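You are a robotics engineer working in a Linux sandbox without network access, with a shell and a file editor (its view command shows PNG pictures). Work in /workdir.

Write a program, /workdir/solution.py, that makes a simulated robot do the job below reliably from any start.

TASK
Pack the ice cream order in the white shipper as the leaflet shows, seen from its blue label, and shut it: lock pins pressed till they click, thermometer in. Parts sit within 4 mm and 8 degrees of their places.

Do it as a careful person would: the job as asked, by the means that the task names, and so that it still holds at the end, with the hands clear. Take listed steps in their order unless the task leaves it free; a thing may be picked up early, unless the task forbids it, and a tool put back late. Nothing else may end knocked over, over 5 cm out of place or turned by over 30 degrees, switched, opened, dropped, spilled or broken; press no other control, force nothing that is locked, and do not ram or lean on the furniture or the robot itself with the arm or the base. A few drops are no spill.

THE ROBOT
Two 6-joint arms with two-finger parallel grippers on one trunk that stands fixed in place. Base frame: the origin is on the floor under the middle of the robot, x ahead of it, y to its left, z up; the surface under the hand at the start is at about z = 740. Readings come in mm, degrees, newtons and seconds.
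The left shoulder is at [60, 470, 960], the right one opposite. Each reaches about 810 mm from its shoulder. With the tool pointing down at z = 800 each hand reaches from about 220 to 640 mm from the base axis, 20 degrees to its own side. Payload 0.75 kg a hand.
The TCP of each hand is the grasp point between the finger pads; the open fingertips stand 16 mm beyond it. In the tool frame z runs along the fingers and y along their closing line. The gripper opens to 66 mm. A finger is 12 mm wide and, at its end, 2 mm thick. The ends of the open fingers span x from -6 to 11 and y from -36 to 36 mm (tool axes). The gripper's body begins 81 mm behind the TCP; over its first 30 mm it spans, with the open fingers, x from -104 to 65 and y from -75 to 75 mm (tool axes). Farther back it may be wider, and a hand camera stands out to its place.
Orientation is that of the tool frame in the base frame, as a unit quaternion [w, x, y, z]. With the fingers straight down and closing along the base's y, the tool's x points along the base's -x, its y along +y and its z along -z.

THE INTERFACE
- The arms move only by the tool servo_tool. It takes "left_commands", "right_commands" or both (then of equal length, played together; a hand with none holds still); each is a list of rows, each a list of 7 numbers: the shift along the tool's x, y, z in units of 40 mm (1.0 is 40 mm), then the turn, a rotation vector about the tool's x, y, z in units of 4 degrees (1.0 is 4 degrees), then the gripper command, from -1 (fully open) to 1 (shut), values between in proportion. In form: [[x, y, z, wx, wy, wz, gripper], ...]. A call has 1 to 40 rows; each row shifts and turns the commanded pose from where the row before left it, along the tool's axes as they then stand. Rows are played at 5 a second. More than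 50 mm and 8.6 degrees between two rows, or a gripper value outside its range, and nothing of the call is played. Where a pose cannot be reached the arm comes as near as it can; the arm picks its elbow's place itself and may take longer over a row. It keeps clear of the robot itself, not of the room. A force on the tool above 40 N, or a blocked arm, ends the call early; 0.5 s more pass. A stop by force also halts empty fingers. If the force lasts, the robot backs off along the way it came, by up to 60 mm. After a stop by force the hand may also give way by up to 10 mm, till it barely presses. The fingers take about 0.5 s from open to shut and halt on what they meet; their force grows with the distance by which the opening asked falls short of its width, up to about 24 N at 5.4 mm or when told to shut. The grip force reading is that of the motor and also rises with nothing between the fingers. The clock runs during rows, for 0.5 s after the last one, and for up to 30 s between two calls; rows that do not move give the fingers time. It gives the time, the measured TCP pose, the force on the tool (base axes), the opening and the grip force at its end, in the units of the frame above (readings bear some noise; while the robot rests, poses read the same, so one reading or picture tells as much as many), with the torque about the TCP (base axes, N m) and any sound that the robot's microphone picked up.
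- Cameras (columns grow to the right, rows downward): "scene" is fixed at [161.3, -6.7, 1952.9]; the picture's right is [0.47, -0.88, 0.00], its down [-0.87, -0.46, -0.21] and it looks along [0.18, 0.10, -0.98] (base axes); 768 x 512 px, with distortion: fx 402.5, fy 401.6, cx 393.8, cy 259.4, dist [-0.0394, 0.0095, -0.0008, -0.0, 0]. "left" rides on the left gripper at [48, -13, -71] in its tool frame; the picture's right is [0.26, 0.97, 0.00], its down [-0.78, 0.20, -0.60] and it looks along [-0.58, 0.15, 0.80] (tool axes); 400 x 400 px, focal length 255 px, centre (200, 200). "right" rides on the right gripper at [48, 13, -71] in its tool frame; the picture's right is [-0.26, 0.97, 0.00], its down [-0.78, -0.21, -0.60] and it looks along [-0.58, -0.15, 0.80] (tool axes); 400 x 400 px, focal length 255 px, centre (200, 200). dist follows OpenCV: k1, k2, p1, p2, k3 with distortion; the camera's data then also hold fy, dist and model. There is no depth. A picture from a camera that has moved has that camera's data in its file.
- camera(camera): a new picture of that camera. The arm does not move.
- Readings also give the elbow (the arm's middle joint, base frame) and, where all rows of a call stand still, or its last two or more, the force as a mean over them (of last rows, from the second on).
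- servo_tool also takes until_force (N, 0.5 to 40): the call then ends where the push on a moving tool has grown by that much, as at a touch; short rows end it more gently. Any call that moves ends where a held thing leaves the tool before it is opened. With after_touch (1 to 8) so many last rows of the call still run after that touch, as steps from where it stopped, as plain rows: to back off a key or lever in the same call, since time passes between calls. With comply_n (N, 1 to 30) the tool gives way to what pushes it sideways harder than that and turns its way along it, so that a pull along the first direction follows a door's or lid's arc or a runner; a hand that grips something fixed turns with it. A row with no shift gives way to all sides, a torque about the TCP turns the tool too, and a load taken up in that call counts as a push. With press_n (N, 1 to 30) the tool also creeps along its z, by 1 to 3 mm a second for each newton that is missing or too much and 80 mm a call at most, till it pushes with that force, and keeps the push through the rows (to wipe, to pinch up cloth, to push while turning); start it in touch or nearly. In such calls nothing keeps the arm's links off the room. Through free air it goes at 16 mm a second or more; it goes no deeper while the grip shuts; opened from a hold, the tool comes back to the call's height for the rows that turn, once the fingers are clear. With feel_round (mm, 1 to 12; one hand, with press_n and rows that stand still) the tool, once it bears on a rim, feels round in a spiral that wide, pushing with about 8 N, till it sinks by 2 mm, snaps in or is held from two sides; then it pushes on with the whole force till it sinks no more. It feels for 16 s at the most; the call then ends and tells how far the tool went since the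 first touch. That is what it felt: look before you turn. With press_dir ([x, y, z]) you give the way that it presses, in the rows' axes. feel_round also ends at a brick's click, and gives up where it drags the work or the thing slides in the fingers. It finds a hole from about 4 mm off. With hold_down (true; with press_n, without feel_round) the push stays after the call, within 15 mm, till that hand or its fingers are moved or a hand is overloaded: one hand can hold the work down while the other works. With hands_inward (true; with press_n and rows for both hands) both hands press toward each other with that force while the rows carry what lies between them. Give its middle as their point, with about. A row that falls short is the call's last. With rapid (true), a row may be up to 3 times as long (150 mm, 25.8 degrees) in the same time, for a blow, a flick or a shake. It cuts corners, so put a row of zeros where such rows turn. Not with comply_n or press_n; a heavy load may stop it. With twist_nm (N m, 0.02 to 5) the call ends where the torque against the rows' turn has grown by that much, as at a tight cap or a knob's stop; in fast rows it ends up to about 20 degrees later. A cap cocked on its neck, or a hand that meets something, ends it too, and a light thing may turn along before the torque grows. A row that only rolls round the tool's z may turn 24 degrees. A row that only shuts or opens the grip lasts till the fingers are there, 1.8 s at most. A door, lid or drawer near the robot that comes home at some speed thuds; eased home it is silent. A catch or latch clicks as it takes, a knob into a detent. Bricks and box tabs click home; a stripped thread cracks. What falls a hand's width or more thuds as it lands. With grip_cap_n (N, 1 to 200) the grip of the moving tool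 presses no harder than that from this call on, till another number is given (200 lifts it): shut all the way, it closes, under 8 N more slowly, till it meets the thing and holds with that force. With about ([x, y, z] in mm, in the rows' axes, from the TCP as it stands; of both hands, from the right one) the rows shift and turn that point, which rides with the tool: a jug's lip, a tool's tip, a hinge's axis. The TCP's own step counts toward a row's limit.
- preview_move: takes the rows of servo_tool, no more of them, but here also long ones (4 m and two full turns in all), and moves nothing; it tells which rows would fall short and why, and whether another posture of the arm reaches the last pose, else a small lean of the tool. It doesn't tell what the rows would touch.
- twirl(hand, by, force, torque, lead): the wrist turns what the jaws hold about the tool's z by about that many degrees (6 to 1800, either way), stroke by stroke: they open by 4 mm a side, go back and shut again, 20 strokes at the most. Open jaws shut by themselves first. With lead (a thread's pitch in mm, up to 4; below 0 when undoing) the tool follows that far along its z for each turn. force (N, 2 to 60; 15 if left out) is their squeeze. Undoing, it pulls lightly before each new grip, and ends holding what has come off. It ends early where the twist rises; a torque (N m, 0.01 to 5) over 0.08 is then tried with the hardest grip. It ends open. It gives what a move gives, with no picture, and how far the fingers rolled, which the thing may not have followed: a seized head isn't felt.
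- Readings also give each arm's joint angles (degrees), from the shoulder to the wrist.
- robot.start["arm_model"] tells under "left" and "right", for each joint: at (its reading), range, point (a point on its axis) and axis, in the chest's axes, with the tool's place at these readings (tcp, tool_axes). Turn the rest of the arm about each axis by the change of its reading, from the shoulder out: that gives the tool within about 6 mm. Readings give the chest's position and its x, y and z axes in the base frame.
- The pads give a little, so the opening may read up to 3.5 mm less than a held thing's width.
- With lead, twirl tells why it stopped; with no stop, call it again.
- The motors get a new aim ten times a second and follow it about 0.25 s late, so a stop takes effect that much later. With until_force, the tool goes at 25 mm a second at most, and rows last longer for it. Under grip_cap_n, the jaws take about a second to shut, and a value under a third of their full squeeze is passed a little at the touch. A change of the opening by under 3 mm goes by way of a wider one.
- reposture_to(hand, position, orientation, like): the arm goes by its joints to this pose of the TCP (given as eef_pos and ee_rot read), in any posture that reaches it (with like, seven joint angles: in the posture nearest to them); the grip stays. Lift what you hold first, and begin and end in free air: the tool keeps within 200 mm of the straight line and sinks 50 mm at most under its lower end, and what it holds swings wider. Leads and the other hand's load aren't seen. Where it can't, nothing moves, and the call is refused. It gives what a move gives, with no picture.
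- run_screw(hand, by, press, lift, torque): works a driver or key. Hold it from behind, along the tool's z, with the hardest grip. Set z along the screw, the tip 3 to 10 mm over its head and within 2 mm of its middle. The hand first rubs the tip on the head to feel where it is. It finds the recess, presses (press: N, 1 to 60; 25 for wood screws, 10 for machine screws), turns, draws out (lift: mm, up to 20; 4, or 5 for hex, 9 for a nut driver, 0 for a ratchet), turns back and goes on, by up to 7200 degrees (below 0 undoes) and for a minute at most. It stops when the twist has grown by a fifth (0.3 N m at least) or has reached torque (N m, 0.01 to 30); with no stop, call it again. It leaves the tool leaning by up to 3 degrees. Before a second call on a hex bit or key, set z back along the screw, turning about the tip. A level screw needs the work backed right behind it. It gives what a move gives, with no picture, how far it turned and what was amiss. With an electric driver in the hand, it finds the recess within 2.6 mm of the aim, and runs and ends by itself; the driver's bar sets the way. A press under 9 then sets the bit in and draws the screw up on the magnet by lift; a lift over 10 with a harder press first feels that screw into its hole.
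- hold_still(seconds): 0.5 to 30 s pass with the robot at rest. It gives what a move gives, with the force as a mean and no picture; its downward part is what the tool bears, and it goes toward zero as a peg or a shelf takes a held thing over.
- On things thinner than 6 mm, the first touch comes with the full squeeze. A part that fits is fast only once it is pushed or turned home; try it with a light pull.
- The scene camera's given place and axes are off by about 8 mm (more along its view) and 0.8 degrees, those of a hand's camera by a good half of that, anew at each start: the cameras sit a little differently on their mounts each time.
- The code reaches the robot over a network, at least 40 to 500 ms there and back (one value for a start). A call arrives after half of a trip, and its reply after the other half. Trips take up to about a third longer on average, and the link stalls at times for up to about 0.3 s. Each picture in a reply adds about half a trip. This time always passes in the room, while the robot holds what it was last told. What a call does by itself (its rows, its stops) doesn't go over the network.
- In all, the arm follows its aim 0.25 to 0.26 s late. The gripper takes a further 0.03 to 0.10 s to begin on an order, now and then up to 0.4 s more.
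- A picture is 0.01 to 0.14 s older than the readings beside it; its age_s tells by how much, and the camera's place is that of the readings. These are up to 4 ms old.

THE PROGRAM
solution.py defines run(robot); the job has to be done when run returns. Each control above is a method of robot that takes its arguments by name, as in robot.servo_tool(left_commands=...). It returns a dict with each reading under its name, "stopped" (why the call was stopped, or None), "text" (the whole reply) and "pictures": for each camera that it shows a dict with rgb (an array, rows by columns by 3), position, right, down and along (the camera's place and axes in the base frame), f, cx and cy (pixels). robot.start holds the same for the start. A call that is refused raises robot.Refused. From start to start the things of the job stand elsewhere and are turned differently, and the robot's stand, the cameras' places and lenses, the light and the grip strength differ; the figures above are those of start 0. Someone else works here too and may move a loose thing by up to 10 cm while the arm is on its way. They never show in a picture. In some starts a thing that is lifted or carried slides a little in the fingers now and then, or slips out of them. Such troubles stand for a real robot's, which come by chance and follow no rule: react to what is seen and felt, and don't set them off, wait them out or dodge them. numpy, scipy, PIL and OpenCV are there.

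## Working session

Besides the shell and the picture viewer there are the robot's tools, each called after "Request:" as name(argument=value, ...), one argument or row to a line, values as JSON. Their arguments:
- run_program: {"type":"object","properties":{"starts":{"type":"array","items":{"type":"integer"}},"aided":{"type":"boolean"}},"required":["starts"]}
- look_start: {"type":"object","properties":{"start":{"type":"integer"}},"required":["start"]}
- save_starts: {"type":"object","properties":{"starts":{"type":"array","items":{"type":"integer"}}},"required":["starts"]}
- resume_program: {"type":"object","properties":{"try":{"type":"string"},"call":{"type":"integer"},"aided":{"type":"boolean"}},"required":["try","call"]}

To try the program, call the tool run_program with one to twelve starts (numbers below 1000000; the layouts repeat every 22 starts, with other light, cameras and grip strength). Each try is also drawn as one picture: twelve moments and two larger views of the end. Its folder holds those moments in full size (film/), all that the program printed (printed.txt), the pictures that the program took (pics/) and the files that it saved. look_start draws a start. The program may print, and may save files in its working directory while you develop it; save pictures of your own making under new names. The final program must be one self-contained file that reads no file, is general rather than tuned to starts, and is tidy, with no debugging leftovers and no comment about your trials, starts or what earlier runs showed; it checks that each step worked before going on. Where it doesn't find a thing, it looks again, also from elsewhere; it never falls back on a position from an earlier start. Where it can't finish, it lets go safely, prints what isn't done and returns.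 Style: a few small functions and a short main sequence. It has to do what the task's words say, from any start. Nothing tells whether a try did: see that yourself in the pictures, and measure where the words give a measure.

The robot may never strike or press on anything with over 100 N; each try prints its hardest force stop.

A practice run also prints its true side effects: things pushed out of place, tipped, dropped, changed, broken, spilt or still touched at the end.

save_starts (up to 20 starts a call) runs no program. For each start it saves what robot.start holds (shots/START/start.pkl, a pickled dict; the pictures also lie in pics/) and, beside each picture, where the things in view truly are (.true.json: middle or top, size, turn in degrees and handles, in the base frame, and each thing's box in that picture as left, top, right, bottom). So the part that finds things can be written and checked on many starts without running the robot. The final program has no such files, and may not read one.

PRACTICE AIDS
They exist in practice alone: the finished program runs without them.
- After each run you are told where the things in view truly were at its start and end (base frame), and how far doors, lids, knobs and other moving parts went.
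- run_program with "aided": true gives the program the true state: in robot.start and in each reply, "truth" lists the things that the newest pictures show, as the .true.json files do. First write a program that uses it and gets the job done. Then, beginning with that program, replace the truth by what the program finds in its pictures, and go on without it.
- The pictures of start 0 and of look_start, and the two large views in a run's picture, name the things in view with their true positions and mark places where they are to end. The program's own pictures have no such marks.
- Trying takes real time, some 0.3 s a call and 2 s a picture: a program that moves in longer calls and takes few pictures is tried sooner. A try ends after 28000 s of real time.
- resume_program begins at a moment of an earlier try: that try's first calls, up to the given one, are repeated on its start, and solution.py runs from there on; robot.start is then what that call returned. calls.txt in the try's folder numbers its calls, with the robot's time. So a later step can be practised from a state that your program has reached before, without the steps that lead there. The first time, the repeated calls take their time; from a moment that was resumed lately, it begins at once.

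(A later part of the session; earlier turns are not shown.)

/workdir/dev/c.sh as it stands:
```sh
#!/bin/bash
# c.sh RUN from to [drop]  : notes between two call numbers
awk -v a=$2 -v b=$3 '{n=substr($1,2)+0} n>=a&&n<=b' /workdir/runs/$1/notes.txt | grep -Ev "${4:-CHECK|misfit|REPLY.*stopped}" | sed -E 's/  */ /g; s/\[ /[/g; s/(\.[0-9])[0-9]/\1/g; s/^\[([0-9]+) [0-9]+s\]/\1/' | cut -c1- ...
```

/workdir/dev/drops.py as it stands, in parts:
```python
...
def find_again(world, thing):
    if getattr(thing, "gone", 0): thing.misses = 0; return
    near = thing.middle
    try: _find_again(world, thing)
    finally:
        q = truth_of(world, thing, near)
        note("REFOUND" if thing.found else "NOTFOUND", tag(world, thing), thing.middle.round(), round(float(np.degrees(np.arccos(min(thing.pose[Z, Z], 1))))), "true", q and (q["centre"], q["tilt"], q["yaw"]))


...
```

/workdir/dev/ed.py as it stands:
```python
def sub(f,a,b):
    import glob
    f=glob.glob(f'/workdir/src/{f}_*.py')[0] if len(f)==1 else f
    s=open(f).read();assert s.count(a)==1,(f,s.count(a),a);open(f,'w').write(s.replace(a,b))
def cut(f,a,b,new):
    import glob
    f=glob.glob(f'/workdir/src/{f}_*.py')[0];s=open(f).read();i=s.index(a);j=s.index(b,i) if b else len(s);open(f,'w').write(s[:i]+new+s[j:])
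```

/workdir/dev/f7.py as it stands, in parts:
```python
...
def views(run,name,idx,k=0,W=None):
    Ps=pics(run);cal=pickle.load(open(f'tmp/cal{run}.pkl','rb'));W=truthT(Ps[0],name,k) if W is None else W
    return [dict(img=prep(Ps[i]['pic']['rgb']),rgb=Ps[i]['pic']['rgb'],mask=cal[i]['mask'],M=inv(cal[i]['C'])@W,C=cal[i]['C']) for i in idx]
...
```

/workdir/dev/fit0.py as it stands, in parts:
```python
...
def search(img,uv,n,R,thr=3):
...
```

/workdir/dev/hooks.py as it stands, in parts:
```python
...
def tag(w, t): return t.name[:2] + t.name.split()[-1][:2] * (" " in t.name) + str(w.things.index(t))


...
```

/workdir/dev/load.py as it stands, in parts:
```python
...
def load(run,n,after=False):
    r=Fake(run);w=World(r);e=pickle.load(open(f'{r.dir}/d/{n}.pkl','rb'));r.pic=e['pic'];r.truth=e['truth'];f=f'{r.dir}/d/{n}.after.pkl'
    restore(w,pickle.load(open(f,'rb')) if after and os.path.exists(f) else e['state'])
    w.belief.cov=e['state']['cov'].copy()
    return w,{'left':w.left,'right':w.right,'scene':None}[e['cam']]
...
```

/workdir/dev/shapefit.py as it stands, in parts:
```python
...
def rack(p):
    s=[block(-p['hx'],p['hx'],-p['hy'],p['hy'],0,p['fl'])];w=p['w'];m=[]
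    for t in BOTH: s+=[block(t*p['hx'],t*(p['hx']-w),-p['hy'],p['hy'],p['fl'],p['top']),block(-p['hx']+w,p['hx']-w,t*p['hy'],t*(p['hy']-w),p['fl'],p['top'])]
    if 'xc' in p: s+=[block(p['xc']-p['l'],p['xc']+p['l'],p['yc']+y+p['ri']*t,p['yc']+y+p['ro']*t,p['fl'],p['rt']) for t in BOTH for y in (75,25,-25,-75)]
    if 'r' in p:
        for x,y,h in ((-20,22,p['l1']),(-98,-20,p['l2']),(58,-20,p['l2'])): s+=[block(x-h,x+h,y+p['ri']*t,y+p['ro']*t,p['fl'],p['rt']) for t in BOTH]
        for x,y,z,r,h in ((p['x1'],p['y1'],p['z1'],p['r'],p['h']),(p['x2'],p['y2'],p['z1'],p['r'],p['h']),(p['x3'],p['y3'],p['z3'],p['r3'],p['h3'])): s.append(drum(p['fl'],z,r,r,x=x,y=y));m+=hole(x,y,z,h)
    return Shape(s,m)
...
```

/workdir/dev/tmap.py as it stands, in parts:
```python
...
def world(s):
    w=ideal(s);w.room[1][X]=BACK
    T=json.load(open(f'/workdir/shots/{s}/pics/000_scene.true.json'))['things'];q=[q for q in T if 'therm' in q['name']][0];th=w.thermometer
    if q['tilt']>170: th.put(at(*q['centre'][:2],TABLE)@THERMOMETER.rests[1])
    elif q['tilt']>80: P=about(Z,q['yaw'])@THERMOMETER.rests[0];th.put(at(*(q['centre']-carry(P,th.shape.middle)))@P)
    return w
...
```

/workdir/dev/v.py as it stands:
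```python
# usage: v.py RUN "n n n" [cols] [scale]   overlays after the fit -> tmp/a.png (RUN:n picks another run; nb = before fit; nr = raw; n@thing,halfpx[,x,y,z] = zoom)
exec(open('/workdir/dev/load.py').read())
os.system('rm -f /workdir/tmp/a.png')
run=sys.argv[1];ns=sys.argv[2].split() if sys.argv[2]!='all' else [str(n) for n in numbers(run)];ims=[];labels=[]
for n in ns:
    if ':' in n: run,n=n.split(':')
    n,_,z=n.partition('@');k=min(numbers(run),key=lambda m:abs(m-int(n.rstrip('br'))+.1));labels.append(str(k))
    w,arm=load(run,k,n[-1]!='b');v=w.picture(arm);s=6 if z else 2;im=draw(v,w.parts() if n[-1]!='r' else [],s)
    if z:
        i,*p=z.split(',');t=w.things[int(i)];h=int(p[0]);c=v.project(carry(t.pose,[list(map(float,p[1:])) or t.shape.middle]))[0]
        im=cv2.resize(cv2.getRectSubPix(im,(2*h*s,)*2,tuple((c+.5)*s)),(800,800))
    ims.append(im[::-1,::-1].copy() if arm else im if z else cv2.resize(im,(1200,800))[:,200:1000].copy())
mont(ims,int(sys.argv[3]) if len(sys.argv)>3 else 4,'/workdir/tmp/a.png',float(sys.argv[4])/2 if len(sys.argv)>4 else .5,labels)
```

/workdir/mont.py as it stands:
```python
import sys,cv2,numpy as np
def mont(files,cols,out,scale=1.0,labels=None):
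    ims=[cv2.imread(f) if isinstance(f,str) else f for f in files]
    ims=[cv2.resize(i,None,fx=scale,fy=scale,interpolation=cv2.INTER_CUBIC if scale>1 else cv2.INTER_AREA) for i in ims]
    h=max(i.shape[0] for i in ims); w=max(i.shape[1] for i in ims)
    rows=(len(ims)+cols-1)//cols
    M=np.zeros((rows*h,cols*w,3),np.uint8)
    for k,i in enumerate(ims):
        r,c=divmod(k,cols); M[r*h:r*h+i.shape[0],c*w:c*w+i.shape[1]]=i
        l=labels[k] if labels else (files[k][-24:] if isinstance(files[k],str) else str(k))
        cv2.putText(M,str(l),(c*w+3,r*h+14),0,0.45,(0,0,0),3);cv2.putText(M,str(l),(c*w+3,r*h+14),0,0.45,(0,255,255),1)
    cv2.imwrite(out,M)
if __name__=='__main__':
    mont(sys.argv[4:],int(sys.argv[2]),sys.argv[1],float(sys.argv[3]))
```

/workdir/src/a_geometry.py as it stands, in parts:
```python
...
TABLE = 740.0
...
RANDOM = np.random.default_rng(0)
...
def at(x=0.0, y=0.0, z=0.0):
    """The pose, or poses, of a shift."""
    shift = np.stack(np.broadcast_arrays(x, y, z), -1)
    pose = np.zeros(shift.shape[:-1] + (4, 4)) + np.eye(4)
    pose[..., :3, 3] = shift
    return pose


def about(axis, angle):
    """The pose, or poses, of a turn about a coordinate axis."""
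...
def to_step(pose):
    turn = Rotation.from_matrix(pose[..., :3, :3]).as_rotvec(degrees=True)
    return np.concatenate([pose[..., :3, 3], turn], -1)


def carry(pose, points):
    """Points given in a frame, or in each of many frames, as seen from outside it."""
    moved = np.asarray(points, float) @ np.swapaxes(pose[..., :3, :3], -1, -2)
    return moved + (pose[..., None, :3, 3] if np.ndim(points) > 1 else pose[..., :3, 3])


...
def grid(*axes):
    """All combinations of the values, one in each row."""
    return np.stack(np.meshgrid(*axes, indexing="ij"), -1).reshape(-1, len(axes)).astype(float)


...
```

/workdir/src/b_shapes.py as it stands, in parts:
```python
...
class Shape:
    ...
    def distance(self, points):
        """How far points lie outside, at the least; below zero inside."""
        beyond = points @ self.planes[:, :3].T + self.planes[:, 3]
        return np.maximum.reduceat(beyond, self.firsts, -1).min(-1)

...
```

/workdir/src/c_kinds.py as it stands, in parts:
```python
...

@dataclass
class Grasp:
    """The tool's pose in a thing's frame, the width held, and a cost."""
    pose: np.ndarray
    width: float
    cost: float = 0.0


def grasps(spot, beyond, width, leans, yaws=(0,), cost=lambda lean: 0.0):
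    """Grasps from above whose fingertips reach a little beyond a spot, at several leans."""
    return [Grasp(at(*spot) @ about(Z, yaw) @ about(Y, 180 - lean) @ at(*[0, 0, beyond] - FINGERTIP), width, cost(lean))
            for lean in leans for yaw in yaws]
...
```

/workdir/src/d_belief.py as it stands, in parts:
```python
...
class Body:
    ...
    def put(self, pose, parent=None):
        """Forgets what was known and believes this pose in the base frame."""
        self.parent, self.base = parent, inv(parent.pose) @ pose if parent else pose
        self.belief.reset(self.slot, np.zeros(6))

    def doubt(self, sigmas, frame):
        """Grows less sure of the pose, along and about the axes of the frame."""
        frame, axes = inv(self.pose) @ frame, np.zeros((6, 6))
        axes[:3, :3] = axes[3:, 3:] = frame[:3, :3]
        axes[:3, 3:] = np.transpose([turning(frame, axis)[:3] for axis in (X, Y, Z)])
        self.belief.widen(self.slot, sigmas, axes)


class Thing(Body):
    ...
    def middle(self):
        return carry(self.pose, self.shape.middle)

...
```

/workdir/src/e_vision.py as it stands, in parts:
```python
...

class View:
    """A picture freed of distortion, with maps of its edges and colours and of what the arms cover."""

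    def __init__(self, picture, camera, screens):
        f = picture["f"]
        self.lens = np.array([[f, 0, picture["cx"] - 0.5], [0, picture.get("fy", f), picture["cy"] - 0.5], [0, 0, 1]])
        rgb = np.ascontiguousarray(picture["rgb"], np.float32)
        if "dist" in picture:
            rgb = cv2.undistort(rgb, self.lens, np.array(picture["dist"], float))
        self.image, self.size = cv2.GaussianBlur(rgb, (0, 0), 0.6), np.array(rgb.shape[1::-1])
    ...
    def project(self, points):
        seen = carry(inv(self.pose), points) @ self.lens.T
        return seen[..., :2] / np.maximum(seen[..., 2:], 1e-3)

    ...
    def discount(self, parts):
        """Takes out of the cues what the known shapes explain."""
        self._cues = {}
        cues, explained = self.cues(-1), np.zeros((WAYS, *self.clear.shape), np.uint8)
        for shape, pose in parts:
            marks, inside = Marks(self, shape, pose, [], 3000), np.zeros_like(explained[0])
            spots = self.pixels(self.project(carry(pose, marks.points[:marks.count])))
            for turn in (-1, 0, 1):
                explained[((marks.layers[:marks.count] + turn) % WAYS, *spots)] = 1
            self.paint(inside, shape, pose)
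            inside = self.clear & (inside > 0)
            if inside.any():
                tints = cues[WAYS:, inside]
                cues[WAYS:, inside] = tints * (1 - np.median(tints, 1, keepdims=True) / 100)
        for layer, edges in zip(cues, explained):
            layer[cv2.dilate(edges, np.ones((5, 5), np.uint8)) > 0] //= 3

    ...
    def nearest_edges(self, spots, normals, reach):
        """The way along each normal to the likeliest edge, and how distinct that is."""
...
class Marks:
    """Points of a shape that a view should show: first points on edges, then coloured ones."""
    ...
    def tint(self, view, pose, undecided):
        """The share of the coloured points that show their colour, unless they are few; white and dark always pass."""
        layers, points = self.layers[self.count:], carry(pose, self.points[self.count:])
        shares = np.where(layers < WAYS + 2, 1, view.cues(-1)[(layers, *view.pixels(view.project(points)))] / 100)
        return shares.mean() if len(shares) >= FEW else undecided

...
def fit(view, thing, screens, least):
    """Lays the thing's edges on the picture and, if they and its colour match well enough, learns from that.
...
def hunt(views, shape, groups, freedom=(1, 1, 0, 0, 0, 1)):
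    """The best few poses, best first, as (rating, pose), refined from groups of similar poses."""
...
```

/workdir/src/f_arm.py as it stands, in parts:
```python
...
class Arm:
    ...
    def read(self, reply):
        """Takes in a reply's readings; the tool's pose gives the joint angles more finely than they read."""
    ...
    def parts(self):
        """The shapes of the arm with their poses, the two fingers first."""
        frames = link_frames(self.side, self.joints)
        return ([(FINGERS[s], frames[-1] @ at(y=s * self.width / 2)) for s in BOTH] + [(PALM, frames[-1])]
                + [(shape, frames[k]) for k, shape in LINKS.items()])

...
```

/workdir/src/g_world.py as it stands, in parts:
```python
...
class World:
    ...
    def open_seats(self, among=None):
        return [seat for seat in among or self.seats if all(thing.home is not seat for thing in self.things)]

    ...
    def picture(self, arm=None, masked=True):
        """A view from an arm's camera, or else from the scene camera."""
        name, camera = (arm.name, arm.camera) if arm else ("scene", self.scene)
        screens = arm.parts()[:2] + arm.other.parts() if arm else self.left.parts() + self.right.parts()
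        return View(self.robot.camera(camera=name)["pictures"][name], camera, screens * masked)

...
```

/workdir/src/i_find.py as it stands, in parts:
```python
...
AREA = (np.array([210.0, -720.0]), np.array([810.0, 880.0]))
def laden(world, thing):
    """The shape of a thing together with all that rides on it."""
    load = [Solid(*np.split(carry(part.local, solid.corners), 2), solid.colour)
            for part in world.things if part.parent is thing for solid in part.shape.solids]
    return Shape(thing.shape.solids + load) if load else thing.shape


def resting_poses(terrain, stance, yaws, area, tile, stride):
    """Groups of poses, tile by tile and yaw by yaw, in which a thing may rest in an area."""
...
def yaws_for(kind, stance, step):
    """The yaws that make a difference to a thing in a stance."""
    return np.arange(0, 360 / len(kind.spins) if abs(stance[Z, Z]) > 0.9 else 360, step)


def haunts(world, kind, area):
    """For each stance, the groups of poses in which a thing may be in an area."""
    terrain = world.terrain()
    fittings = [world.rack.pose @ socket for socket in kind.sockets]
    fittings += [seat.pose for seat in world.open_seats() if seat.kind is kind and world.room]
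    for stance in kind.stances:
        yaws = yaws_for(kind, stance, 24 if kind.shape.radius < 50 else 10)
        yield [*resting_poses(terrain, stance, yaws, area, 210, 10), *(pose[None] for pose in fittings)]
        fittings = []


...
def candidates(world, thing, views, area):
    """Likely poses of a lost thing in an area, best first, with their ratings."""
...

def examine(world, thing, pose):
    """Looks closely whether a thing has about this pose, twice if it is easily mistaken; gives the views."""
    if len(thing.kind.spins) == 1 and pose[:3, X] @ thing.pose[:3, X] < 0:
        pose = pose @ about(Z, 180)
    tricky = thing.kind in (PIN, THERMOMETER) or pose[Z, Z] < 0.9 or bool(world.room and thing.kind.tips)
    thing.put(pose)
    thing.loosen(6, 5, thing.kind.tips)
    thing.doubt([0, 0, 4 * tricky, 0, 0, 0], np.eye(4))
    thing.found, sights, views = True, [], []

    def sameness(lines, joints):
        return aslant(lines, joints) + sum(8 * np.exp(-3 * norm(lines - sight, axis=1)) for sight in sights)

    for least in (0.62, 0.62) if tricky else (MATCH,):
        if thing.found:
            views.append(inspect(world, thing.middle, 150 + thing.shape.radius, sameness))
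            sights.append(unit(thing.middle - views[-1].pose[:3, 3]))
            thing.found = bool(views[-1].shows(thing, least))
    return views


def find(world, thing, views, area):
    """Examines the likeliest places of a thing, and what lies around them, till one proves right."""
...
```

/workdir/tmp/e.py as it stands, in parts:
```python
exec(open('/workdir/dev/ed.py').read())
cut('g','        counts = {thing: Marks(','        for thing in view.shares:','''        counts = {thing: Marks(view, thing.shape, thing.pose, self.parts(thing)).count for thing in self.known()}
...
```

```bash
cd /workdir; cat dev/ed.py; dev/c.sh 030_start92 372 425 | cut -c1-230 | head -50; python dev/v.py 030_start92 "381r 383r 385r 387r 030_start94:471r 473r 475r 477r" 4 1
```

```text
def sub(f,a,b):
    import glob
    f=glob.glob(f'/workdir/src/{f}_*.py')[0] if len(f)==1 else f
    s=open(f).read();assert s.count(a)==1,(f,s.count(a),a);open(f,'w').write(s.replace(a,b))
def cut(f,a,b,new):
    import glob
    f=glob.glob(f'/workdir/src/{f}_*.py')[0];s=open(f).read();i=s.index(a);j=s.index(b,i) if b else len(s);open(f,'w').write(s[:i]+new+s[j:])
372 stop seat 1.6 0
373 FORCED picu15 row 19 tcp [593.7, 293.7, 923.6]
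374 MISHAP the left arm did not get there (forced drop)
379 look S brtr3:70 li1:85 sh0:83 dira2:83 icbr7:94 icbr8:80 icbr9:68 icbr10:64 stcu11:74 chcu13:72 chcu14:76 th19:73 lopi18:93 lopi17:86
379 STOCK pistachio cup False 0
381 look L sh0:90 picu15:0! lodi4:10! stcu12:74 shdi6:90 picu16:96 shdi5:15! li1:84
383 look L sh0:96 dira2:77 li1:95 lodi4:15! shdi6:75 shdi5:69 stcu12:75 picu16:100 th19:78
385 look L sh0:84 li1:86 lodi4:18! picu16:90 shdi6:52! stcu12:84 shdi5:51!
385 candidates pistachio cup (0.5, array([556., 202., 771.]), 11) (0.5, array([558., 202., 783.]), 83) (0.4, array([558., 213., 784.]), 0) [381, 383, 385]
387 look L sh0:77 stcu12:80 lodi4:12! picu15:61 shdi6:95 shdi5:67 picu16:73
387 candidates pistachio cup (0.3, array([571., 232., 765.]), 48) (0.3, array([556., 221., 783.]), 83) (0.3, array([554., 220., 788.]), 112) [387]
389 look L sh0:76 lodi4:17! picu15:38! shdi6:77 stcu12:89 shdi5:49! picu16:87
391 look L sh0:85 picu15:67 shdi6:94 stcu12:85 lodi4:11! shdi5:33! picu16:77
393 look L sh0:87 shdi6:64 picu15:48! stcu12:91 brtr3:66 icbr7:80 dira2:58 lodi4:13! icbr8:66 icbr9:61 icbr10:48! chcu13:48!
393 candidates pistachio cup (0.4, array([551., 200., 785.]), 27) (0.4, array([562., 214., 783.]), 83) (0.3, array([556., 219., 784.]), 0) [391, 393]
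395 look L sh0:88 picu15:46! shdi6:78 brtr3:67 stcu12:82 icbr7:76 dira2:56 lodi4:18! icbr8:72 icbr9:59 icbr10:49! chcu14:47! chcu13:60
397 look L sh0:80 shdi6:53! picu15:53! icbr7:85 stcu12:92 icbr8:75 brtr3:54! icbr9:60 icbr10:48! lodi4:16! dira2:36!
397 candidates pistachio cup (0.4, array([555., 205., 784.]), 48) (0.4, array([554., 208., 783.]), 83) (0.3, array([560., 208., 784.]), 0) [397]
399 look L sh0:86 shdi6:85 stcu12:89 brtr3:65 picu15:74 icbr7:79 dira2:67 lodi4:19! icbr8:67 icbr9:56 icbr10:53! chcu14:64 chcu13:63
401 look L sh0:72 lodi4:14! picu15:37! shdi6:98 shdi5:56 stcu12:91 brtr3:88
403 look R brtr3:46! chcu14:78 chcu13:69 stcu11:83 icbr10:88 icbr9:75
405 look R brtr3:87 dira2:99 icbr10:87 icbr8:98 icbr9:97 icbr7:96 chcu14:83 stcu11:92 lopi18:74 chcu13:96
407 look L sh0:87 dira2:90 brtr3:89 lodi4:50! stcu12:75 shdi6:21! icbr7:77 shdi5:82 lopi18:89 lopi17:83 picu16:66 li1:60
409 look L sh0:88 dira2:95 li1:92 picu16:72 shdi5:33! lodi4:43! lopi17:96 shdi6:71 th19:87
411 look L li1:98
413 look R chcu13:83 chcu14:82 stcu11:89 brtr3:47!
415 look R brtr3:91 icbr8:99 icbr9:98 icbr10:97 chcu14:84 chcu13:94 stcu11:86 icbr7:92
417 look L sh0:92 dira2:88 brtr3:80 li1:93 lodi4:26! shdi5:75 picu16:83 shdi6:99 stcu12:81 lopi18:86 icbr7:100
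419 look L sh0:90 dira2:72 brtr3:62 li1:97 lodi4:33! shdi6:43! picu16:63 shdi5:46! stcu12:77 icbr7:63 lopi18:82 th19:63 lopi17:66 icbr8:100
421 look L li1:98 sh0:77 dira2:98
424 look S sh0:87 dira2:81 brtr3:70 li1:85 icbr7:96 icbr8:80 icbr9:65 icbr10:64 lodi4:56 stcu11:74 chcu13:72 chcu14:78 shdi6:74 shdi5:79 picu16:86 stcu12:78 th19:77 lopi1
424 candidates pistachio cup (0.4, array([556., 208., 784.]), 0) (0.1, array([792., 670., 766.]), 0) (0.1, array([557., 121., 766.]), 0) [424, 403, 405, 407]
```

View /workdir/tmp/a.png

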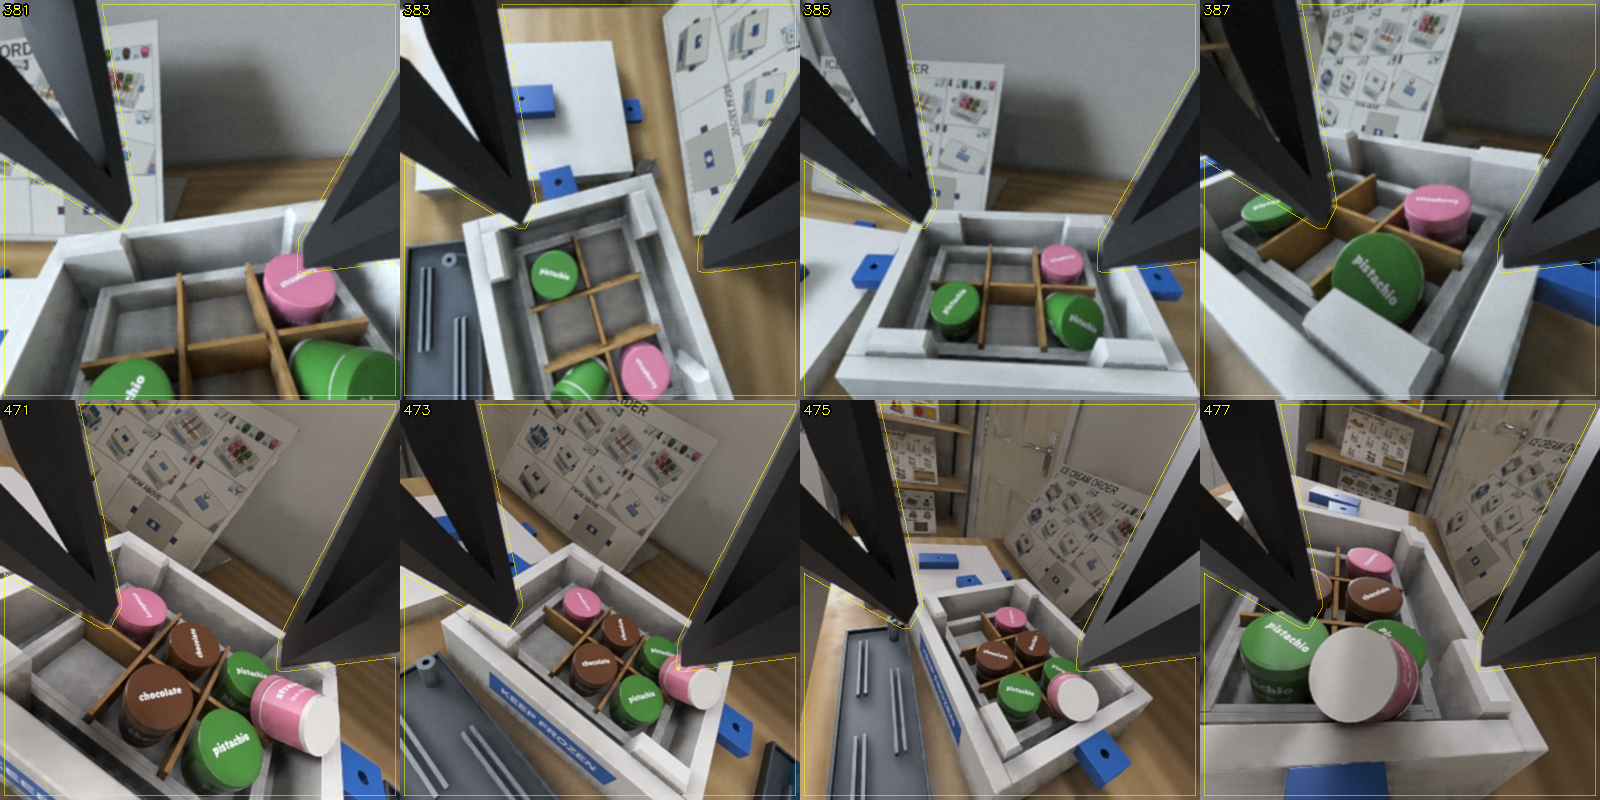

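```bash
cd /workdir; grep -E "VERDICT|lodi4" runs/030_start92/notes.txt | sed -E 's/^\[([0-9]+) [0-9]+s\]/\1/; s/look (.).*(lodi4:[0-9]+).*/\1 \2/' | tr '\n' ';' | cut -c1-2600; python dev/v.py 030_start92 "383@4,110 385@4,110 387@4,110" 3 1.2
```

```text
12 L lodi4:92;14 L lodi4:90;16 L lodi4:26;18 L lodi4:100;24 R lodi4:79;26 R lodi4:76;28 R lodi4:87;30 R lodi4:75;44 R lodi4:96;46 L lodi4:75;50 R lodi4:89;66 S lodi4:97;68 R lodi4:73;70 R lodi4:78;84 L lodi4:100;86 L lodi4:1;94 L lodi4:92;96 L lodi4:89;98 L lodi4:93;101 S lodi4:94;121 S lodi4:94;127 L lodi4:93;129 L lodi4:63;137 S lodi4:91;139 S lodi4:92;141 S lodi4:93;143 S lodi4:94;145 S lodi4:95;147 S lodi4:96;149 S lodi4:96;151 S lodi4:97;153 S lodi4:97;155 S lodi4:95;157 S lodi4:91;159 S lodi4:94;161 S lodi4:92;163 S lodi4:93;165 S lodi4:93;167 S lodi4:93;169 S lodi4:95;176 L lodi4:84;178 L lodi4:89;185 R lodi4:89;186 L lodi4:87;188 R lodi4:91;189 L lodi4:86;199 R lodi4:89;200 L lodi4:88;211 R lodi4:95;212 L lodi4:81;212 VERDICT long divider [ 0. -0.  0.] tilt 0;213 S lodi4:77;224 R lodi4:92;225 L lodi4:85;227 R lodi4:86;228 L lodi4:85;236 R lodi4:84;237 L lodi4:68;248 R lodi4:95;249 L lodi4:94;249 VERDICT short divider [-0.79 -1.62  0.  ] tilt 0;262 R lodi4:89;263 L lodi4:92;265 R lodi4:84;266 L lodi4:89;273 R lodi4:87;274 L lodi4:97;285 R lodi4:96;286 L lodi4:93;286 VERDICT short divider [ 0.44 -0.35  0.  ] tilt 0;287 S lodi4:96;300 R lodi4:94;301 L lodi4:82;303 R lodi4:94;304 L lodi4:69;321 R lodi4:93;322 L lodi4:91;322 VERDICT pistachio cup [-0.93 -1.4  -0.05] tilt 0;340 S lodi4:68;342 L lodi4:92;344 L lodi4:96;344 VERDICT strawberry cup [ 0.58 -0.57 -0.05] tilt 0;363 R lodi4:89;381 L lodi4:10;383 L lodi4:15;385 L lodi4:18;387 L lodi4:12;389 L lodi4:17;391 L lodi4:11;393 L lodi4:13;395 L lodi4:18;397 L lodi4:16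;399 L lodi4:19;401 L lodi4:14;407 L lodi4:50;409 L lodi4:43;417 L lodi4:26;419 L lodi4:33;424 S lodi4:56;426 L lodi4:17;428 L lodi4:11;432 L lodi4:13;434 L lodi4:13;442 L lodi4:7;444 L lodi4:30;450 R lodi4:79;452 L lodi4:21;457 S lodi4:59;459 L lodi4:70;461 L lodi4:25;463 L lodi4:14;465 L lodi4:26;467 L lodi4:9;470 S lodi4:59;488 R lodi4:46;509 S lodi4:57;513 L lodi4:44;515 L lodi4:47;530 R lodi4:71;531 L lodi4:17;533 R lodi4:48;534 L lodi4:15;548 R lodi4:28;549 L lodi4:14;549 VERDICT chocolate cup [-0.    1.03 -0.05] tilt 0;570 R lodi4:78;582 R lodi4:59;583 L lodi4:24;585 R lodi4:29;586 L lodi4:34;589 S lodi4:58;592 R lodi4:38;593 L lodi4:16;594 S lodi4:58;596 R lodi4:36;597 L lodi4:14;599 R lodi4:53;600 L lodi4:9;
```

View /workdir/tmp/a.png

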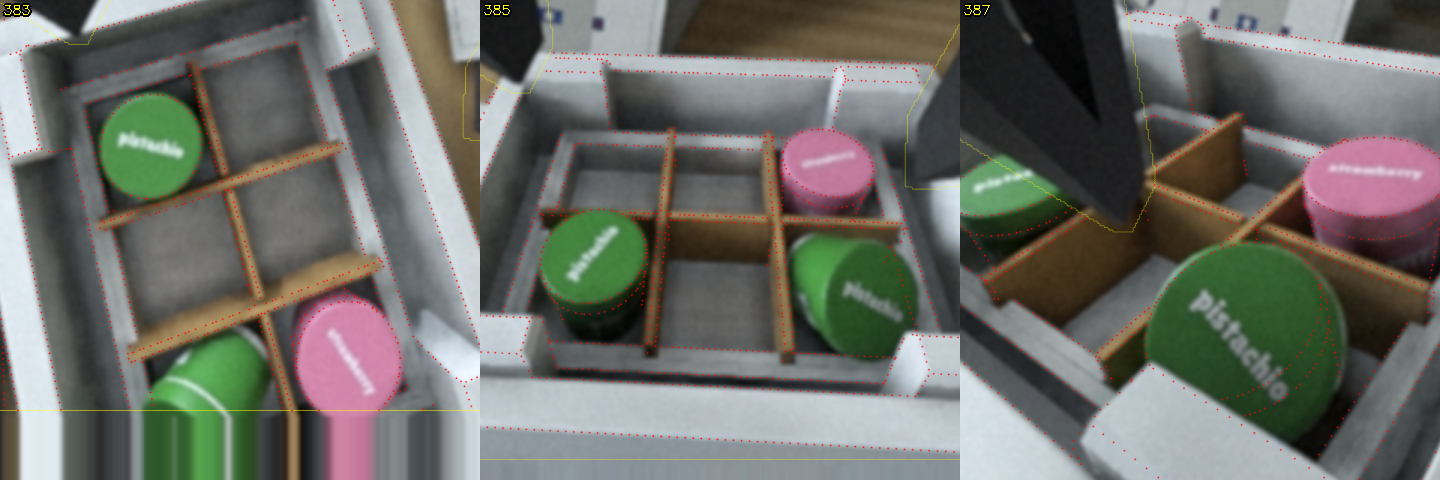

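```bash
cd /workdir; cat > tmp/t7.py <<'E'
exec(open('/workdir/dev/load.py').read())
for n in (344,383,385,387,515):
    w,arm=load('030_start92',n,True);v=w.picture(arm);t=w.things[4]
    m=Marks(v,t.shape,t.pose,w.parts(t));pts=carry(t.pose,m.points[:m.count])
    o,d=v.nearest_edges(v.project(pts),m.normals,3)
    print(n,m.count,len(m.points)-m.count,m.tint(v,t.pose,1),np.percentile(abs(o),[25,50,75]),(d>0).mean(),fit(v,t,w.parts(t),2),to_step(t.local),np.sqrt(np.diag(w.belief.cov))[t.slot])
E
python tmp/t7.py; python dev/v.py 030_start92 "383@4,40 385@4,40,-70,0,30 515@4,60" 3 1.2
```

```text
344 75 3 1 [0.2  0.38 0.5 ] 1.0 0.9178082191780822 [  -0.84   -0.43   17.98    0.09   -0.61 -180.  ] [0.13 0.14 0.18 0.18 0.15 0.09]
383 109 3 1 [1.2  1.39 1.58] 1.0 0.349006301502666 [  -0.85   -0.43   17.99    0.09   -0.61 -180.  ] [0.13 0.13 0.15 0.18 0.13 0.07]
385 102 20 0.4125 [0.98 1.22 1.59] 1.0 0.8888888888888888 [  -0.85   -0.43   17.99    0.09   -0.6  -179.99] [0.13 0.13 0.15 0.18 0.13 0.07]
387 94 20 0.472 [1.43 1.62 1.93] 1.0 0.9680851063829787 [  -0.85   -0.43   17.99    0.09   -0.59 -179.99] [0.13 0.13 0.15 0.18 0.13 0.07]
515 60 20 0.2895 [0.32 1.15 1.83] 0.9 0.4805914972273567 [  -0.8    -0.36   18.17    0.12   -0.51 -179.99] [0.12 0.13 0.14 0.18 0.13 0.07]
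```

View /workdir/tmp/a.png

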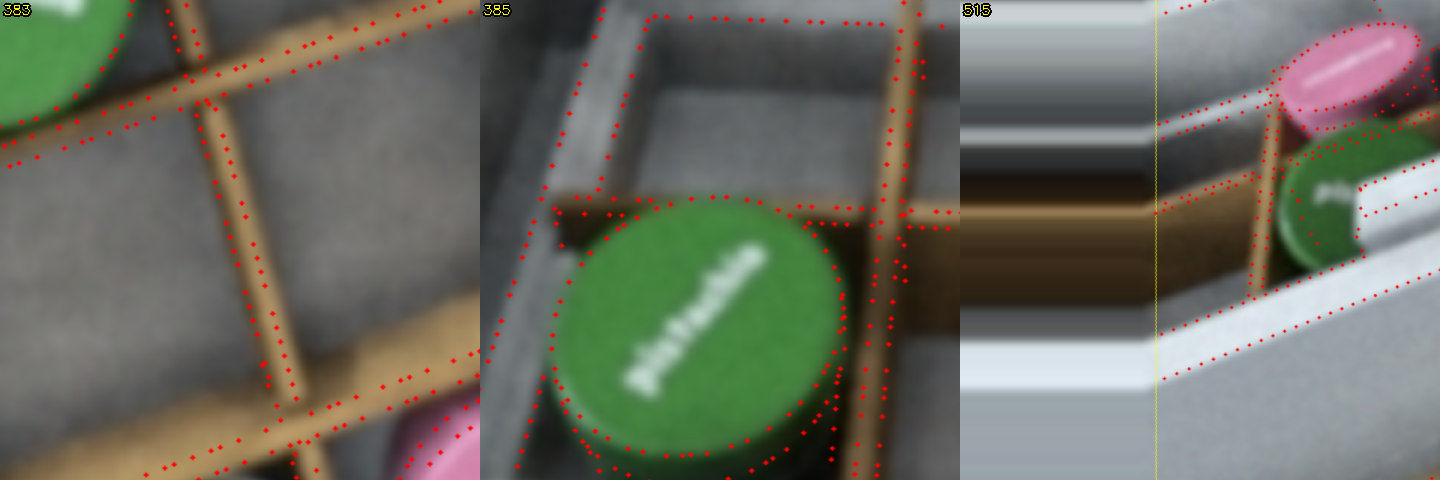

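```bash
cd /workdir; cat > dev/tfind.py <<'E'
# replays the first local search after each loss in the 030 runs
exec(open('/workdir/dev/load.py').read())
import re
def note(*a): pass
cases=[]
for r in sorted(glob.glob('/workdir/runs/030_*'))+['/workdir/runs/029_start67']:
    L=open(r+'/notes.txt').read().split('\n');st=None
    for i,l in enumerate(L):
        if '] STOCK' in l: st=i
        if st and '] candidates' in l:
            ns=eval(l[l.rindex('['):]);name=l.split('candidates ')[1].split(' (')[0].split(' [')[0]
            m=[x for x in L[i:] if 'REFOUND' in x or 'NOTFOUND' in x]
            idx=int(re.search(r'FOUND [a-z]+(\d+)',m[0]).group(1)) if m else 11
            if len(ns)<=4 and len(ns)>=3 and ns[0]<ns[1]: cases.append((os.path.basename(r),ns,idx))
            st=None
sel=[int(a) for a in sys.argv[1:]] or range(len(cases))
for k in sel:
    run,ns,idx=cases[k];views=[];T=[]
    for n in ns:
        w,arm=load(run,n,True);views.append(w.picture(arm));T+=w.robot.truth or []
    t=w.things[idx];t.found=False
    c=[q for q in T if all(x in q['name'] for x in t.name.split()) and not any(o is not t and o.found and o.kind is t.kind and norm(o.middle-q['centre'])<9 for o in w.things)]
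    w0,_=load(run,ns[0]);last=w0.things[idx].middle[:2]
    t0=time.time();f=candidates(w,t,views,(last-210,last+200))
    q=c and min(c,key=lambda q:norm(q['centre'][:2]-last))
    print(k,run[9:],ns[0],tag(w,t),'true',q and (np.round(q['centre']),q['tilt']),'|',*['%.2f d%.0f t%.0f;'%(r,norm(carry(p,t.shape.middle)-q['centre']) if q else -1,np.degrees(np.arccos(np.clip(p[2,2],-1,1)))) for r,p in f[:3]],'%.0fs'%(time.time()-t0),flush=True)
E
python dev/tfind.py 2>&1 | head -60
```

```text
Traceback (most recent call last):
  File "/workdir/dev/tfind.py", line 11, in <module>
    ns=eval(l[l.rindex('['):]);name=l.split('candidates ')[1].split(' (')[0].split(' [')[0]
  File "<string>", line 1
    [602., 281., 784.]), 1.0)
                      ^
SyntaxError: unmatched ')'
```

```bash
cd /workdir; sed -i "s|+\['/workdir/runs/029_start67'\]||; s|^sel=|cases.append(('029_start67',[359,361,363],11))\nsel=|" dev/tfind.py; python dev/tfind.py 2>&1 | head -60
```

```text
0 79 211 picu15 true (array([429., 135., 766.]), 0) | 0.57 d5 t0; 0.54 d8 t5; 0.42 d2 t83; 8s
1 79 373 stcu12 true (array([360., -17., 774.]), 0) | 0.69 d5 t0; 0.67 d6 t1; 0.52 d13 t83; 9s
2 79 490 stcu11 true (array([431., -69., 774.]), 0) | 0.54 d7 t0; 0.51 d7 t2; 0.35 d4 t83; 8s
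3 79 613 icbr8 true (array([539., 341., 851.]), 0) | 0.50 d3 t0; 0.39 d13 t13; 0.34 d60 t25; 9s
4 79 888 lopi17 true (array([265., 281., 750.]), 91) | 0.50 d6 t94; 0.49 d3 t90; 0.45 d18 t180; 8s
5 82 531 chcu14 true (array([483.,  88., 803.]), 48) | 0.46 d8 t52; 0.41 d21 t0; 0.37 d27 t83; 8s
6 82 797 stcu12 true (array([ 421., -327.,  773.]), 83) | 0.65 d10 t83; 0.57 d11 t84; 0.44 d8 t0; 9s
7 82 904 picu15 true (array([ 346., -447.,  766.]), 0) | 0.67 d11 t0; 0.62 d11 t4; 0.44 d8 t83; 8s
8 82 1224 li1 true (array([551., 377., 822.]), 17) | 0.58 d41 t22; 0.51 d8 t16; 0.44 d62 t0; 9s
9 82 1372 th19 true (array([334., 155., 787.]), 180) | 0.34 d45 t8; 0.30 d12 t180; 0.16 d285 t90; 5s
10 85 64 th19 true (array([327., 361., 768.]), 93) | 0.23 d555 t37; 0.21 d545 t90; 0.21 d706 t180; 6s
11 85 276 chcu14 true (array([538., 139., 784.]), 0) | 0.55 d11 t0; 0.50 d11 t7; 0.39 d10 t83; 10s
12 85 435 stcu11 true (array([399., -43., 774.]), 0) | 0.68 d11 t0; 0.66 d11 t1; 0.52 d13 t83; 9s
13 85 554 picu15 true (array([ 472., -279.,  766.]), 0) | 0.67 d12 t2; 0.66 d11 t0; 0.47 d14 t83; 10s
14 85 753 icbr9 true (array([ 599., -190.,  789.]), 0) | 0.69 d166 t90; 0.67 d166 t69; 0.62 d163 t90; 10s
15 85 870 li1 true (array([557., 528., 809.]), 22) | 0.63 d9 t22; 0.46 d58 t0; 0.45 d166 t0; 13s
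16 88 79 lopi17 true [] | 0.48 d-1 t0; 0.47 d-1 t2; 0.47 d-1 t180; 9s
17 88 286 picu16 true (array([440., -18., 765.]), 83) | 0.48 d5 t83; 0.45 d16 t46; 0.38 d13 t0; 10s
18 88 475 picu15 true (array([476., 118., 795.]), 38) | 0.51 d4 t40; 0.46 d15 t0; 0.45 d14 t83; 7s
19 88 727 icbr9 true (array([ 435., -137.,  789.]), 0) | 0.72 d4 t0; 0.63 d6 t2; 0.34 d33 t90; 10s
20 88 881 li1 true (array([512., 549., 768.]), 0) | 0.78 d4 t0; 0.54 d6 t14; 11s
21 88 913 li1 true (array([539., 429., 826.]), 18) | 0.50 d74 t42; 0.45 d4 t15; 0.44 d64 t0; 12s
22 88 1098 th19 true (array([347., 420., 769.]), 180) | 0.59 d24 t6; 0.59 d36 t18; 0.58 d8 t7; 4s
23 88 1124 th19 true [] | 0.15 d-1 t180; 0.15 d-1 t90; 0.13 d-1 t90; 6s
24 89 173 chcu13 true (array([ 561., -291.,  766.]), 0) | 0.49 d8 t0; 0.45 d8 t1; 0.40 d15 t83; 11s
25 89 293 picu16 true (array([393., -42., 774.]), 0) | 0.63 d6 t0; 0.63 d6 t0; 0.48 d9 t83; 7s
26 89 350 stcu11 true (array([ 448., -121.,  774.]), 0) | 0.69 d7 t0; 0.65 d8 t3; 0.50 d8 t83; 8s
27 89 848 li1 true (array([558., 459., 826.]), 19) | 0.51 d34 t93; 0.47 d4 t24; 0.41 d61 t0; 11s
28 89 877 li1 true (array([560., 515., 810.]), 22) | 0.53 d7 t29; 0.51 d33 t77; 0.40 d55 t0; 9s
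29 89 1006 lopi17 true (array([361.,  71., 791.]), 18) | 0.50 d9 t22; 0.37 d13 t180; 0.34 d26 t0; 6s
30 92 68 th19 true (array([551., 331., 769.]), 180) | 0.17 d952 t74; 0.15 d920 t90; 0.15 d657 t90; 3s
31 92 381 picu15 true (array([553., 210., 792.]), 48) | 0.54 d17 t35; 0.53 d15 t83; 0.43 d10 t0; 7s
32 92 511 chcu14 true (array([428., -28., 774.]), 0) | 0.57 d4 t7; 0.56 d1 t0; 0.47 d11 t83; 8s
33 94 76 lopi17 true [] | 0.57 d-1 t0; 0.54 d-1 t3; 0.36 d-1 t180; 6s
34 94 166 chcu13 true (array([469.,  60., 774.]), 0) | 0.50 d2 t0; 0.45 d1 t3; 0.34 d16 t83; 9s
35 94 274 chcu13 true (array([469.,  60., 774.]), 0) | 0.54 d246 t0; 0.50 d244 t5; 0.45 d244 t83; 7s
36 94 471 stcu11 true (array([469., -90., 774.]), 0) | 0.37 d388 t46; 0.32 d372 t83; 0.12 d384 t0; 7s
37 94 989 icbr10 true (array([599.,  10., 789.]), 0) | 0.70 d209 t0; 0.62 d207 t6; 0.47 d193 t25; 10s
38 94 1066 picu15 true (array([391.,  60., 774.]), 0) | 0.26 d343 t83; 0.23 d327 t19; 0.22 d339 t0; 8s
39 95 151 picu15 true (array([341.,  10., 774.]), 0) | 0.60 d2 t0; 0.58 d1 t2; 0.47 d8 t83; 7s
40 99 111 th19 true (array([392., 361., 760.]), 69) | 0.30 d2 t68; 0.18 d10 t90; 0.14 d11 t90; 6s
41 99 614 picu15 true (array([545.,  66., 766.]), 0) | 0.63 d3 t0; 0.58 d2 t4; 0.42 d12 t83; 7s
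42 99 757 icbr8 true (array([519.,  35., 761.]), 93) | 0.67 d2 t90; 0.64 d12 t90; 0.59 d11 t105; 8s
43 99 866 icbr10 true (array([591., 335., 827.]), 87) | 0.45 d80 t0; 0.44 d65 t42; 0.43 d59 t77; 8s
44 67 359 stcu11 true (array([552., 145., 784.]), 0) | 0.52 d5 t0; 0.51 d14 t30; 0.48 d4 t83; 7s
```

```bash
cd /workdir; cp -r src old/src_032; cat > tmp/e1.py <<'E'
exec(open('/workdir/dev/ed.py').read())
cut('i','def haunts(','def examine(','''def fittings(world, kind):
    """The poses in which a thing would sit in a socket or a seat."""
    return ([world.rack.pose @ socket for socket in kind.sockets]
            + [seat.pose for seat in world.open_seats() if seat.kind is kind and world.room])


def sinks(world, thing, pose):
    """How deep a thing with this pose would stick in the table or in other things, but for holes made for it."""
    points = carry(pose, thing.shape.points)
    if any(norm((fitting - pose)[:2, 3]) < 10 and pose[Z, Z] > 0.9 for fitting in fittings(world, thing.kind)):
        return TABLE - points[:, Z].min()
    return max(TABLE - points[:, Z].min(),
               *(-shape.distance(carry(inv(place), points)).min() for shape, place in world.parts(thing)))


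def haunts(world, kind, area):
    """For each stance, the groups of poses in which a thing may be in an area."""
    terrain, extras = world.terrain(), [pose[None] for pose in fittings(world, kind)]
    for stance in kind.stances:
        yaws = yaws_for(kind, stance, 24 if kind.shape.radius < 50 else 10)
        yield [*resting_poses(terrain, stance, yaws, area, 210, 10), *extras]
        extras = []


def tumbles(shape, point, low, high):
    """Groups of poses, turn by turn, in which a thing that fell may lie about a point, tipped by a range of angles."""
    shifts = at(*(point + grid(range(-30, 31, 10), range(-30, 31, 10), range(-30, 61, 10))).T)
    for yaw, pitch, roll in RANDOM.uniform([0, -25, low], [360, 25, high], (250, 3)):
        yield shifts @ about(Z, yaw) @ about(Y, pitch) @ about(X, roll) @ at(*-shape.middle)


def polish(world, thing, pose, views):
    """Fits a rough pose to earlier views; gives the share of the edges that match and the better pose."""
    before, screens = thing.pose, world.parts(thing)
    for size in (6, 3):
        thing.put(pose)
        thing.doubt(size * np.repeat([1, 50 / thing.shape.radius], 3), at(*thing.middle))
        for view in views:
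            fit(view, thing, screens, 0.4)
            thing.doubt([1, 1, 1, 0, 0, 0], np.eye(4))
        pose = thing.pose
    shares = [share for view in views if (share := fit(view, thing, screens, 2)) is not None]
    thing.put(before)
    return sum(shares) / (len(shares) + 0.3), pose


def candidates(world, thing, views, area):
    """Likely poses of a lost thing in an area, best first, with their ratings."""
    def keep(rated):
        others = list(taken)
        for rating, pose in rated:
            if all(shape.distance(carry(inv(place) @ pose, thing.shape.bulk)) > 1.5 for shape, place in others):
                finds.append((rating, pose))
                others.append((thing.shape, pose))
        finds.sort(key=lambda find: -find[0])

    finds, taken, whole = [], world.parts(), laden(world, thing)
    for view in views:
        view.discount(taken)
    for groups in haunts(world, thing.kind, area):
        keep(hunt(views, whole, groups))
        if finds and finds[0][0] > 0.35 and area is AREA:
            break
    if finds and thing.kind.tips and world.room and area is not AREA:
        point = carry(finds[0][1], whole.middle)
        for low in (0, 60, 120):
            keep(hunt(views, whole, tumbles(whole, point, low, low + 60), np.ones(6)))
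        polished = [(rating, *polish(world, thing, pose, views)) for rating, pose in finds[:8]]
        note("polished", *[(round(float(r), 2), round(float(s), 2), round(float(sinks(world, thing, p))), round(float(np.degrees(np.arccos(np.clip(p[2, 2], -1, 1)))))) for r, s, p in polished])  #D
        finds = [((rating + share) / 2, pose) for rating, share, pose in polished if sinks(world, thing, pose) < 9]
        finds.sort(key=lambda find: -find[0])
    note("candidates", thing.name, *[(round(float(r), 2), carry(p, thing.shape.middle).round(), round(float(np.degrees(np.arccos(np.clip(p[2, 2], -1, 1)))))) for r, p in finds[:3]], [getattr(v, "number", 0) for v in views][:4])  #D
    return finds


''')
sub('e','''        """Takes out of the cues what the known shapes explain."""
        self._cues = {}
''','''        """Readies the view for a search: takes out of the cues what the known shapes explain."""
        self.camera, self._cues = Tripod(self.pose), {}
''')
sub('e','''class View:
''','''@dataclass
class Tripod:
    """Stands in for a camera that has moved on since its picture."""
    pose: np.ndarray

    def twists(self):
        return 0.0


class View:
''')
sub('/workdir/dev/tfind.py',"def note(*a): pass","def note(*a):\n    if len(sys.argv)>1 and a[0]=='polished' and os.environ.get('V'): print(*a)")
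sub('/workdir/dev/tfind.py',"last=w0.things[idx].middle[:2]","last=np.clip(w0.things[idx].middle[:2],*AREA)")
E
python tmp/e1.py; V=1 python dev/tfind.py 5 8 9 18 21 22 27 29 31 36 38 43 44 2>&1 | head -60
```

```text
polished (0.5, 0.85, 0, 48) (0.48, 0.86, 1, 48) (0.43, 0.47, 2, 130) (0.43, 0.67, -1, 142) (0.42, 0.62, -27, 13) (0.38, 0.43, 2, 83) (0.14, 0.51, 9, 26)
5 82 531 chcu14 true (array([483.,  88., 803.]), 48) | 0.67 d7 t48; 0.67 d7 t48; 0.55 d31 t142; 12s
polished (0.61, 0.9, 1, 17) (0.56, 0.26, 99, 67) (0.52, 0.29, 59, 25) (0.51, 0.24, 86, 60) (0.46, 0.8, 1, 163) (0.44, 0.5, 10, 174) (0.44, 0.22, 1, 0)
8 82 1224 li1 true (array([551., 377., 822.]), 17) | 0.75 d6 t17; 0.63 d21 t163; 0.33 d62 t0; 14s
polished (0.39, 0.69, 25, 1) (0.39, 0.66, -1, 176) (0.3, 0.67, 0, 176) (0.24, 0.58, 4, 43) (0.23, 0.6, 7, 35) (0.14, 0.5, 2, 82) (0.12, 0.48, -1, 82) (0.09, 0.47, 2, 175)
9 82 1372 th19 true (array([334., 155., 787.]), 180) | 0.52 d5 t176; 0.49 d5 t176; 0.42 d32 t35; 8s
polished (0.54, 0.82, 1, 38) (0.48, 0.46, 0, 161) (0.48, 0.47, 9, 74) (0.46, 0.59, 1, 30) (0.45, 0.48, 4, 86) (0.1, 0.18, 2, 0)
18 88 475 picu15 true (array([476., 118., 795.]), 38) | 0.68 d4 t38; 0.53 d5 t30; 0.47 d30 t74; 12s
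polished (0.55, 0.31, 118, 36) (0.54, 0.21, 54, 34) (0.46, 0.18, 9, 0) (0.45, 0.29, 103, 84) (0.42, 0.21, 91, 67) (0.38, 0.3, 41, 119) (0.38, 0.59, 53, 152) (0.33, 0.53, 5, 169)
21 88 913 li1 true (array([539., 429., 826.]), 18) | 0.43 d13 t169; 0.32 d63 t0; 16s
polished (0.63, 0.87, 20, 10) (0.61, 0.83, -21, 11) (0.59, 0.83, 16, 169) (0.58, 0.84, 24, 172) (0.56, 0.84, 3, 171) (0.46, 0.55, 6, 146) (0.43, 0.54, -17, 50) (0.4, 0.47, -56, 117)
22 88 1098 th19 true (array([347., 420., 769.]), 180) | 0.72 d23 t11; 0.70 d6 t171; 0.51 d12 t146; 5s
polished (0.58, 0.89, 1, 19) (0.52, 0.3, 49, 69) (0.42, 0.8, 0, 161) (0.42, 0.16, 9, 0) (0.34, 0.24, 53, 117)
27 89 848 li1 true (array([558., 459., 826.]), 19) | 0.74 d5 t19; 0.61 d20 t161; 0.29 d66 t0; 15s
polished (0.55, 0.89, -27, 19) (0.51, 0.75, -14, 161) (0.47, 0.53, -12, 98) (0.39, 0.41, -4, 142) (0.35, 0.88, -25, 16) (0.32, 0.63, -11, 82) (0.31, 0.87, -27, 19) (0.26, 0.41, -3, 86)
29 89 1006 lopi17 true (array([361.,  71., 791.]), 18) | 0.72 d7 t19; 0.63 d26 t161; 0.61 d9 t16; 12s
polished (0.6, 0.47, 9, 21) (0.59, 0.71, 0, 46) (0.56, 0.46, 6, 132) (0.55, 0.44, 3, 92) (0.53, 0.36, 14, 126) (0.45, 0.45, 6, 1) (0.06, 0.0, 0, 0) (0.06, 0.0, -18, 0)
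31 92 381 picu15 true (array([553., 210., 792.]), 48) | 0.65 d4 t46; 0.54 d27 t21; 0.51 d13 t132; 13s
polished (0.45, 0.52, 3, 139) (0.41, 0.45, 14, 52) (0.4, 0.61, 3, 139) (0.39, 0.51, 21, 41) (0.32, 0.44, 13, 80) (0.23, 0.4, 21, 81) (0.13, 0.42, -3, 10) (0.05, 0.0, 6, 0)
36 94 471 stcu11 true (array([469., -90., 774.]), 0) | 0.50 d372 t139; 0.48 d372 t139; 0.28 d379 t10; 11s
polished (0.28, 0.33, 9, 153) (0.28, 0.36, 9, 24) (0.26, 0.3, 9, 69) (0.25, 0.38, 6, 80) (0.22, 0.49, 1, 1) (0.17, 0.3, 20, 12)
38 94 1066 picu15 true (array([391.,  60., 774.]), 0) | 0.35 d331 t1; 0.32 d330 t24; 0.32 d342 t80; 11s
polished (0.5, 0.46, 12, 13) (0.5, 0.35, 20, 40) (0.48, 0.46, 6, 19) (0.46, 0.48, 10, 149) (0.46, 0.62, 17, 6) (0.46, 0.7, -1, 87) (0.44, 0.32, 9, 149) (0.41, 0.43, 11, 92)
43 99 866 icbr10 true (array([591., 335., 827.]), 87) | 0.58 d39 t87; 0.47 d78 t19; 12s
polished (0.54, 0.66, 9, 33) (0.52, 0.5, -2, 129) (0.52, 0.6, 6, 54) (0.51, 0.82, 2, 1) (0.48, 0.46, 2, 94) (0.4, 0.45, 6, 71) (0.08, 0.0, -18, 0) (0.08, 0.0, 0, 0)
44 67 359 stcu11 true (array([552., 145., 784.]), 0) | 0.67 d6 t1; 0.60 d19 t33; 0.56 d19 t54; 12s
```

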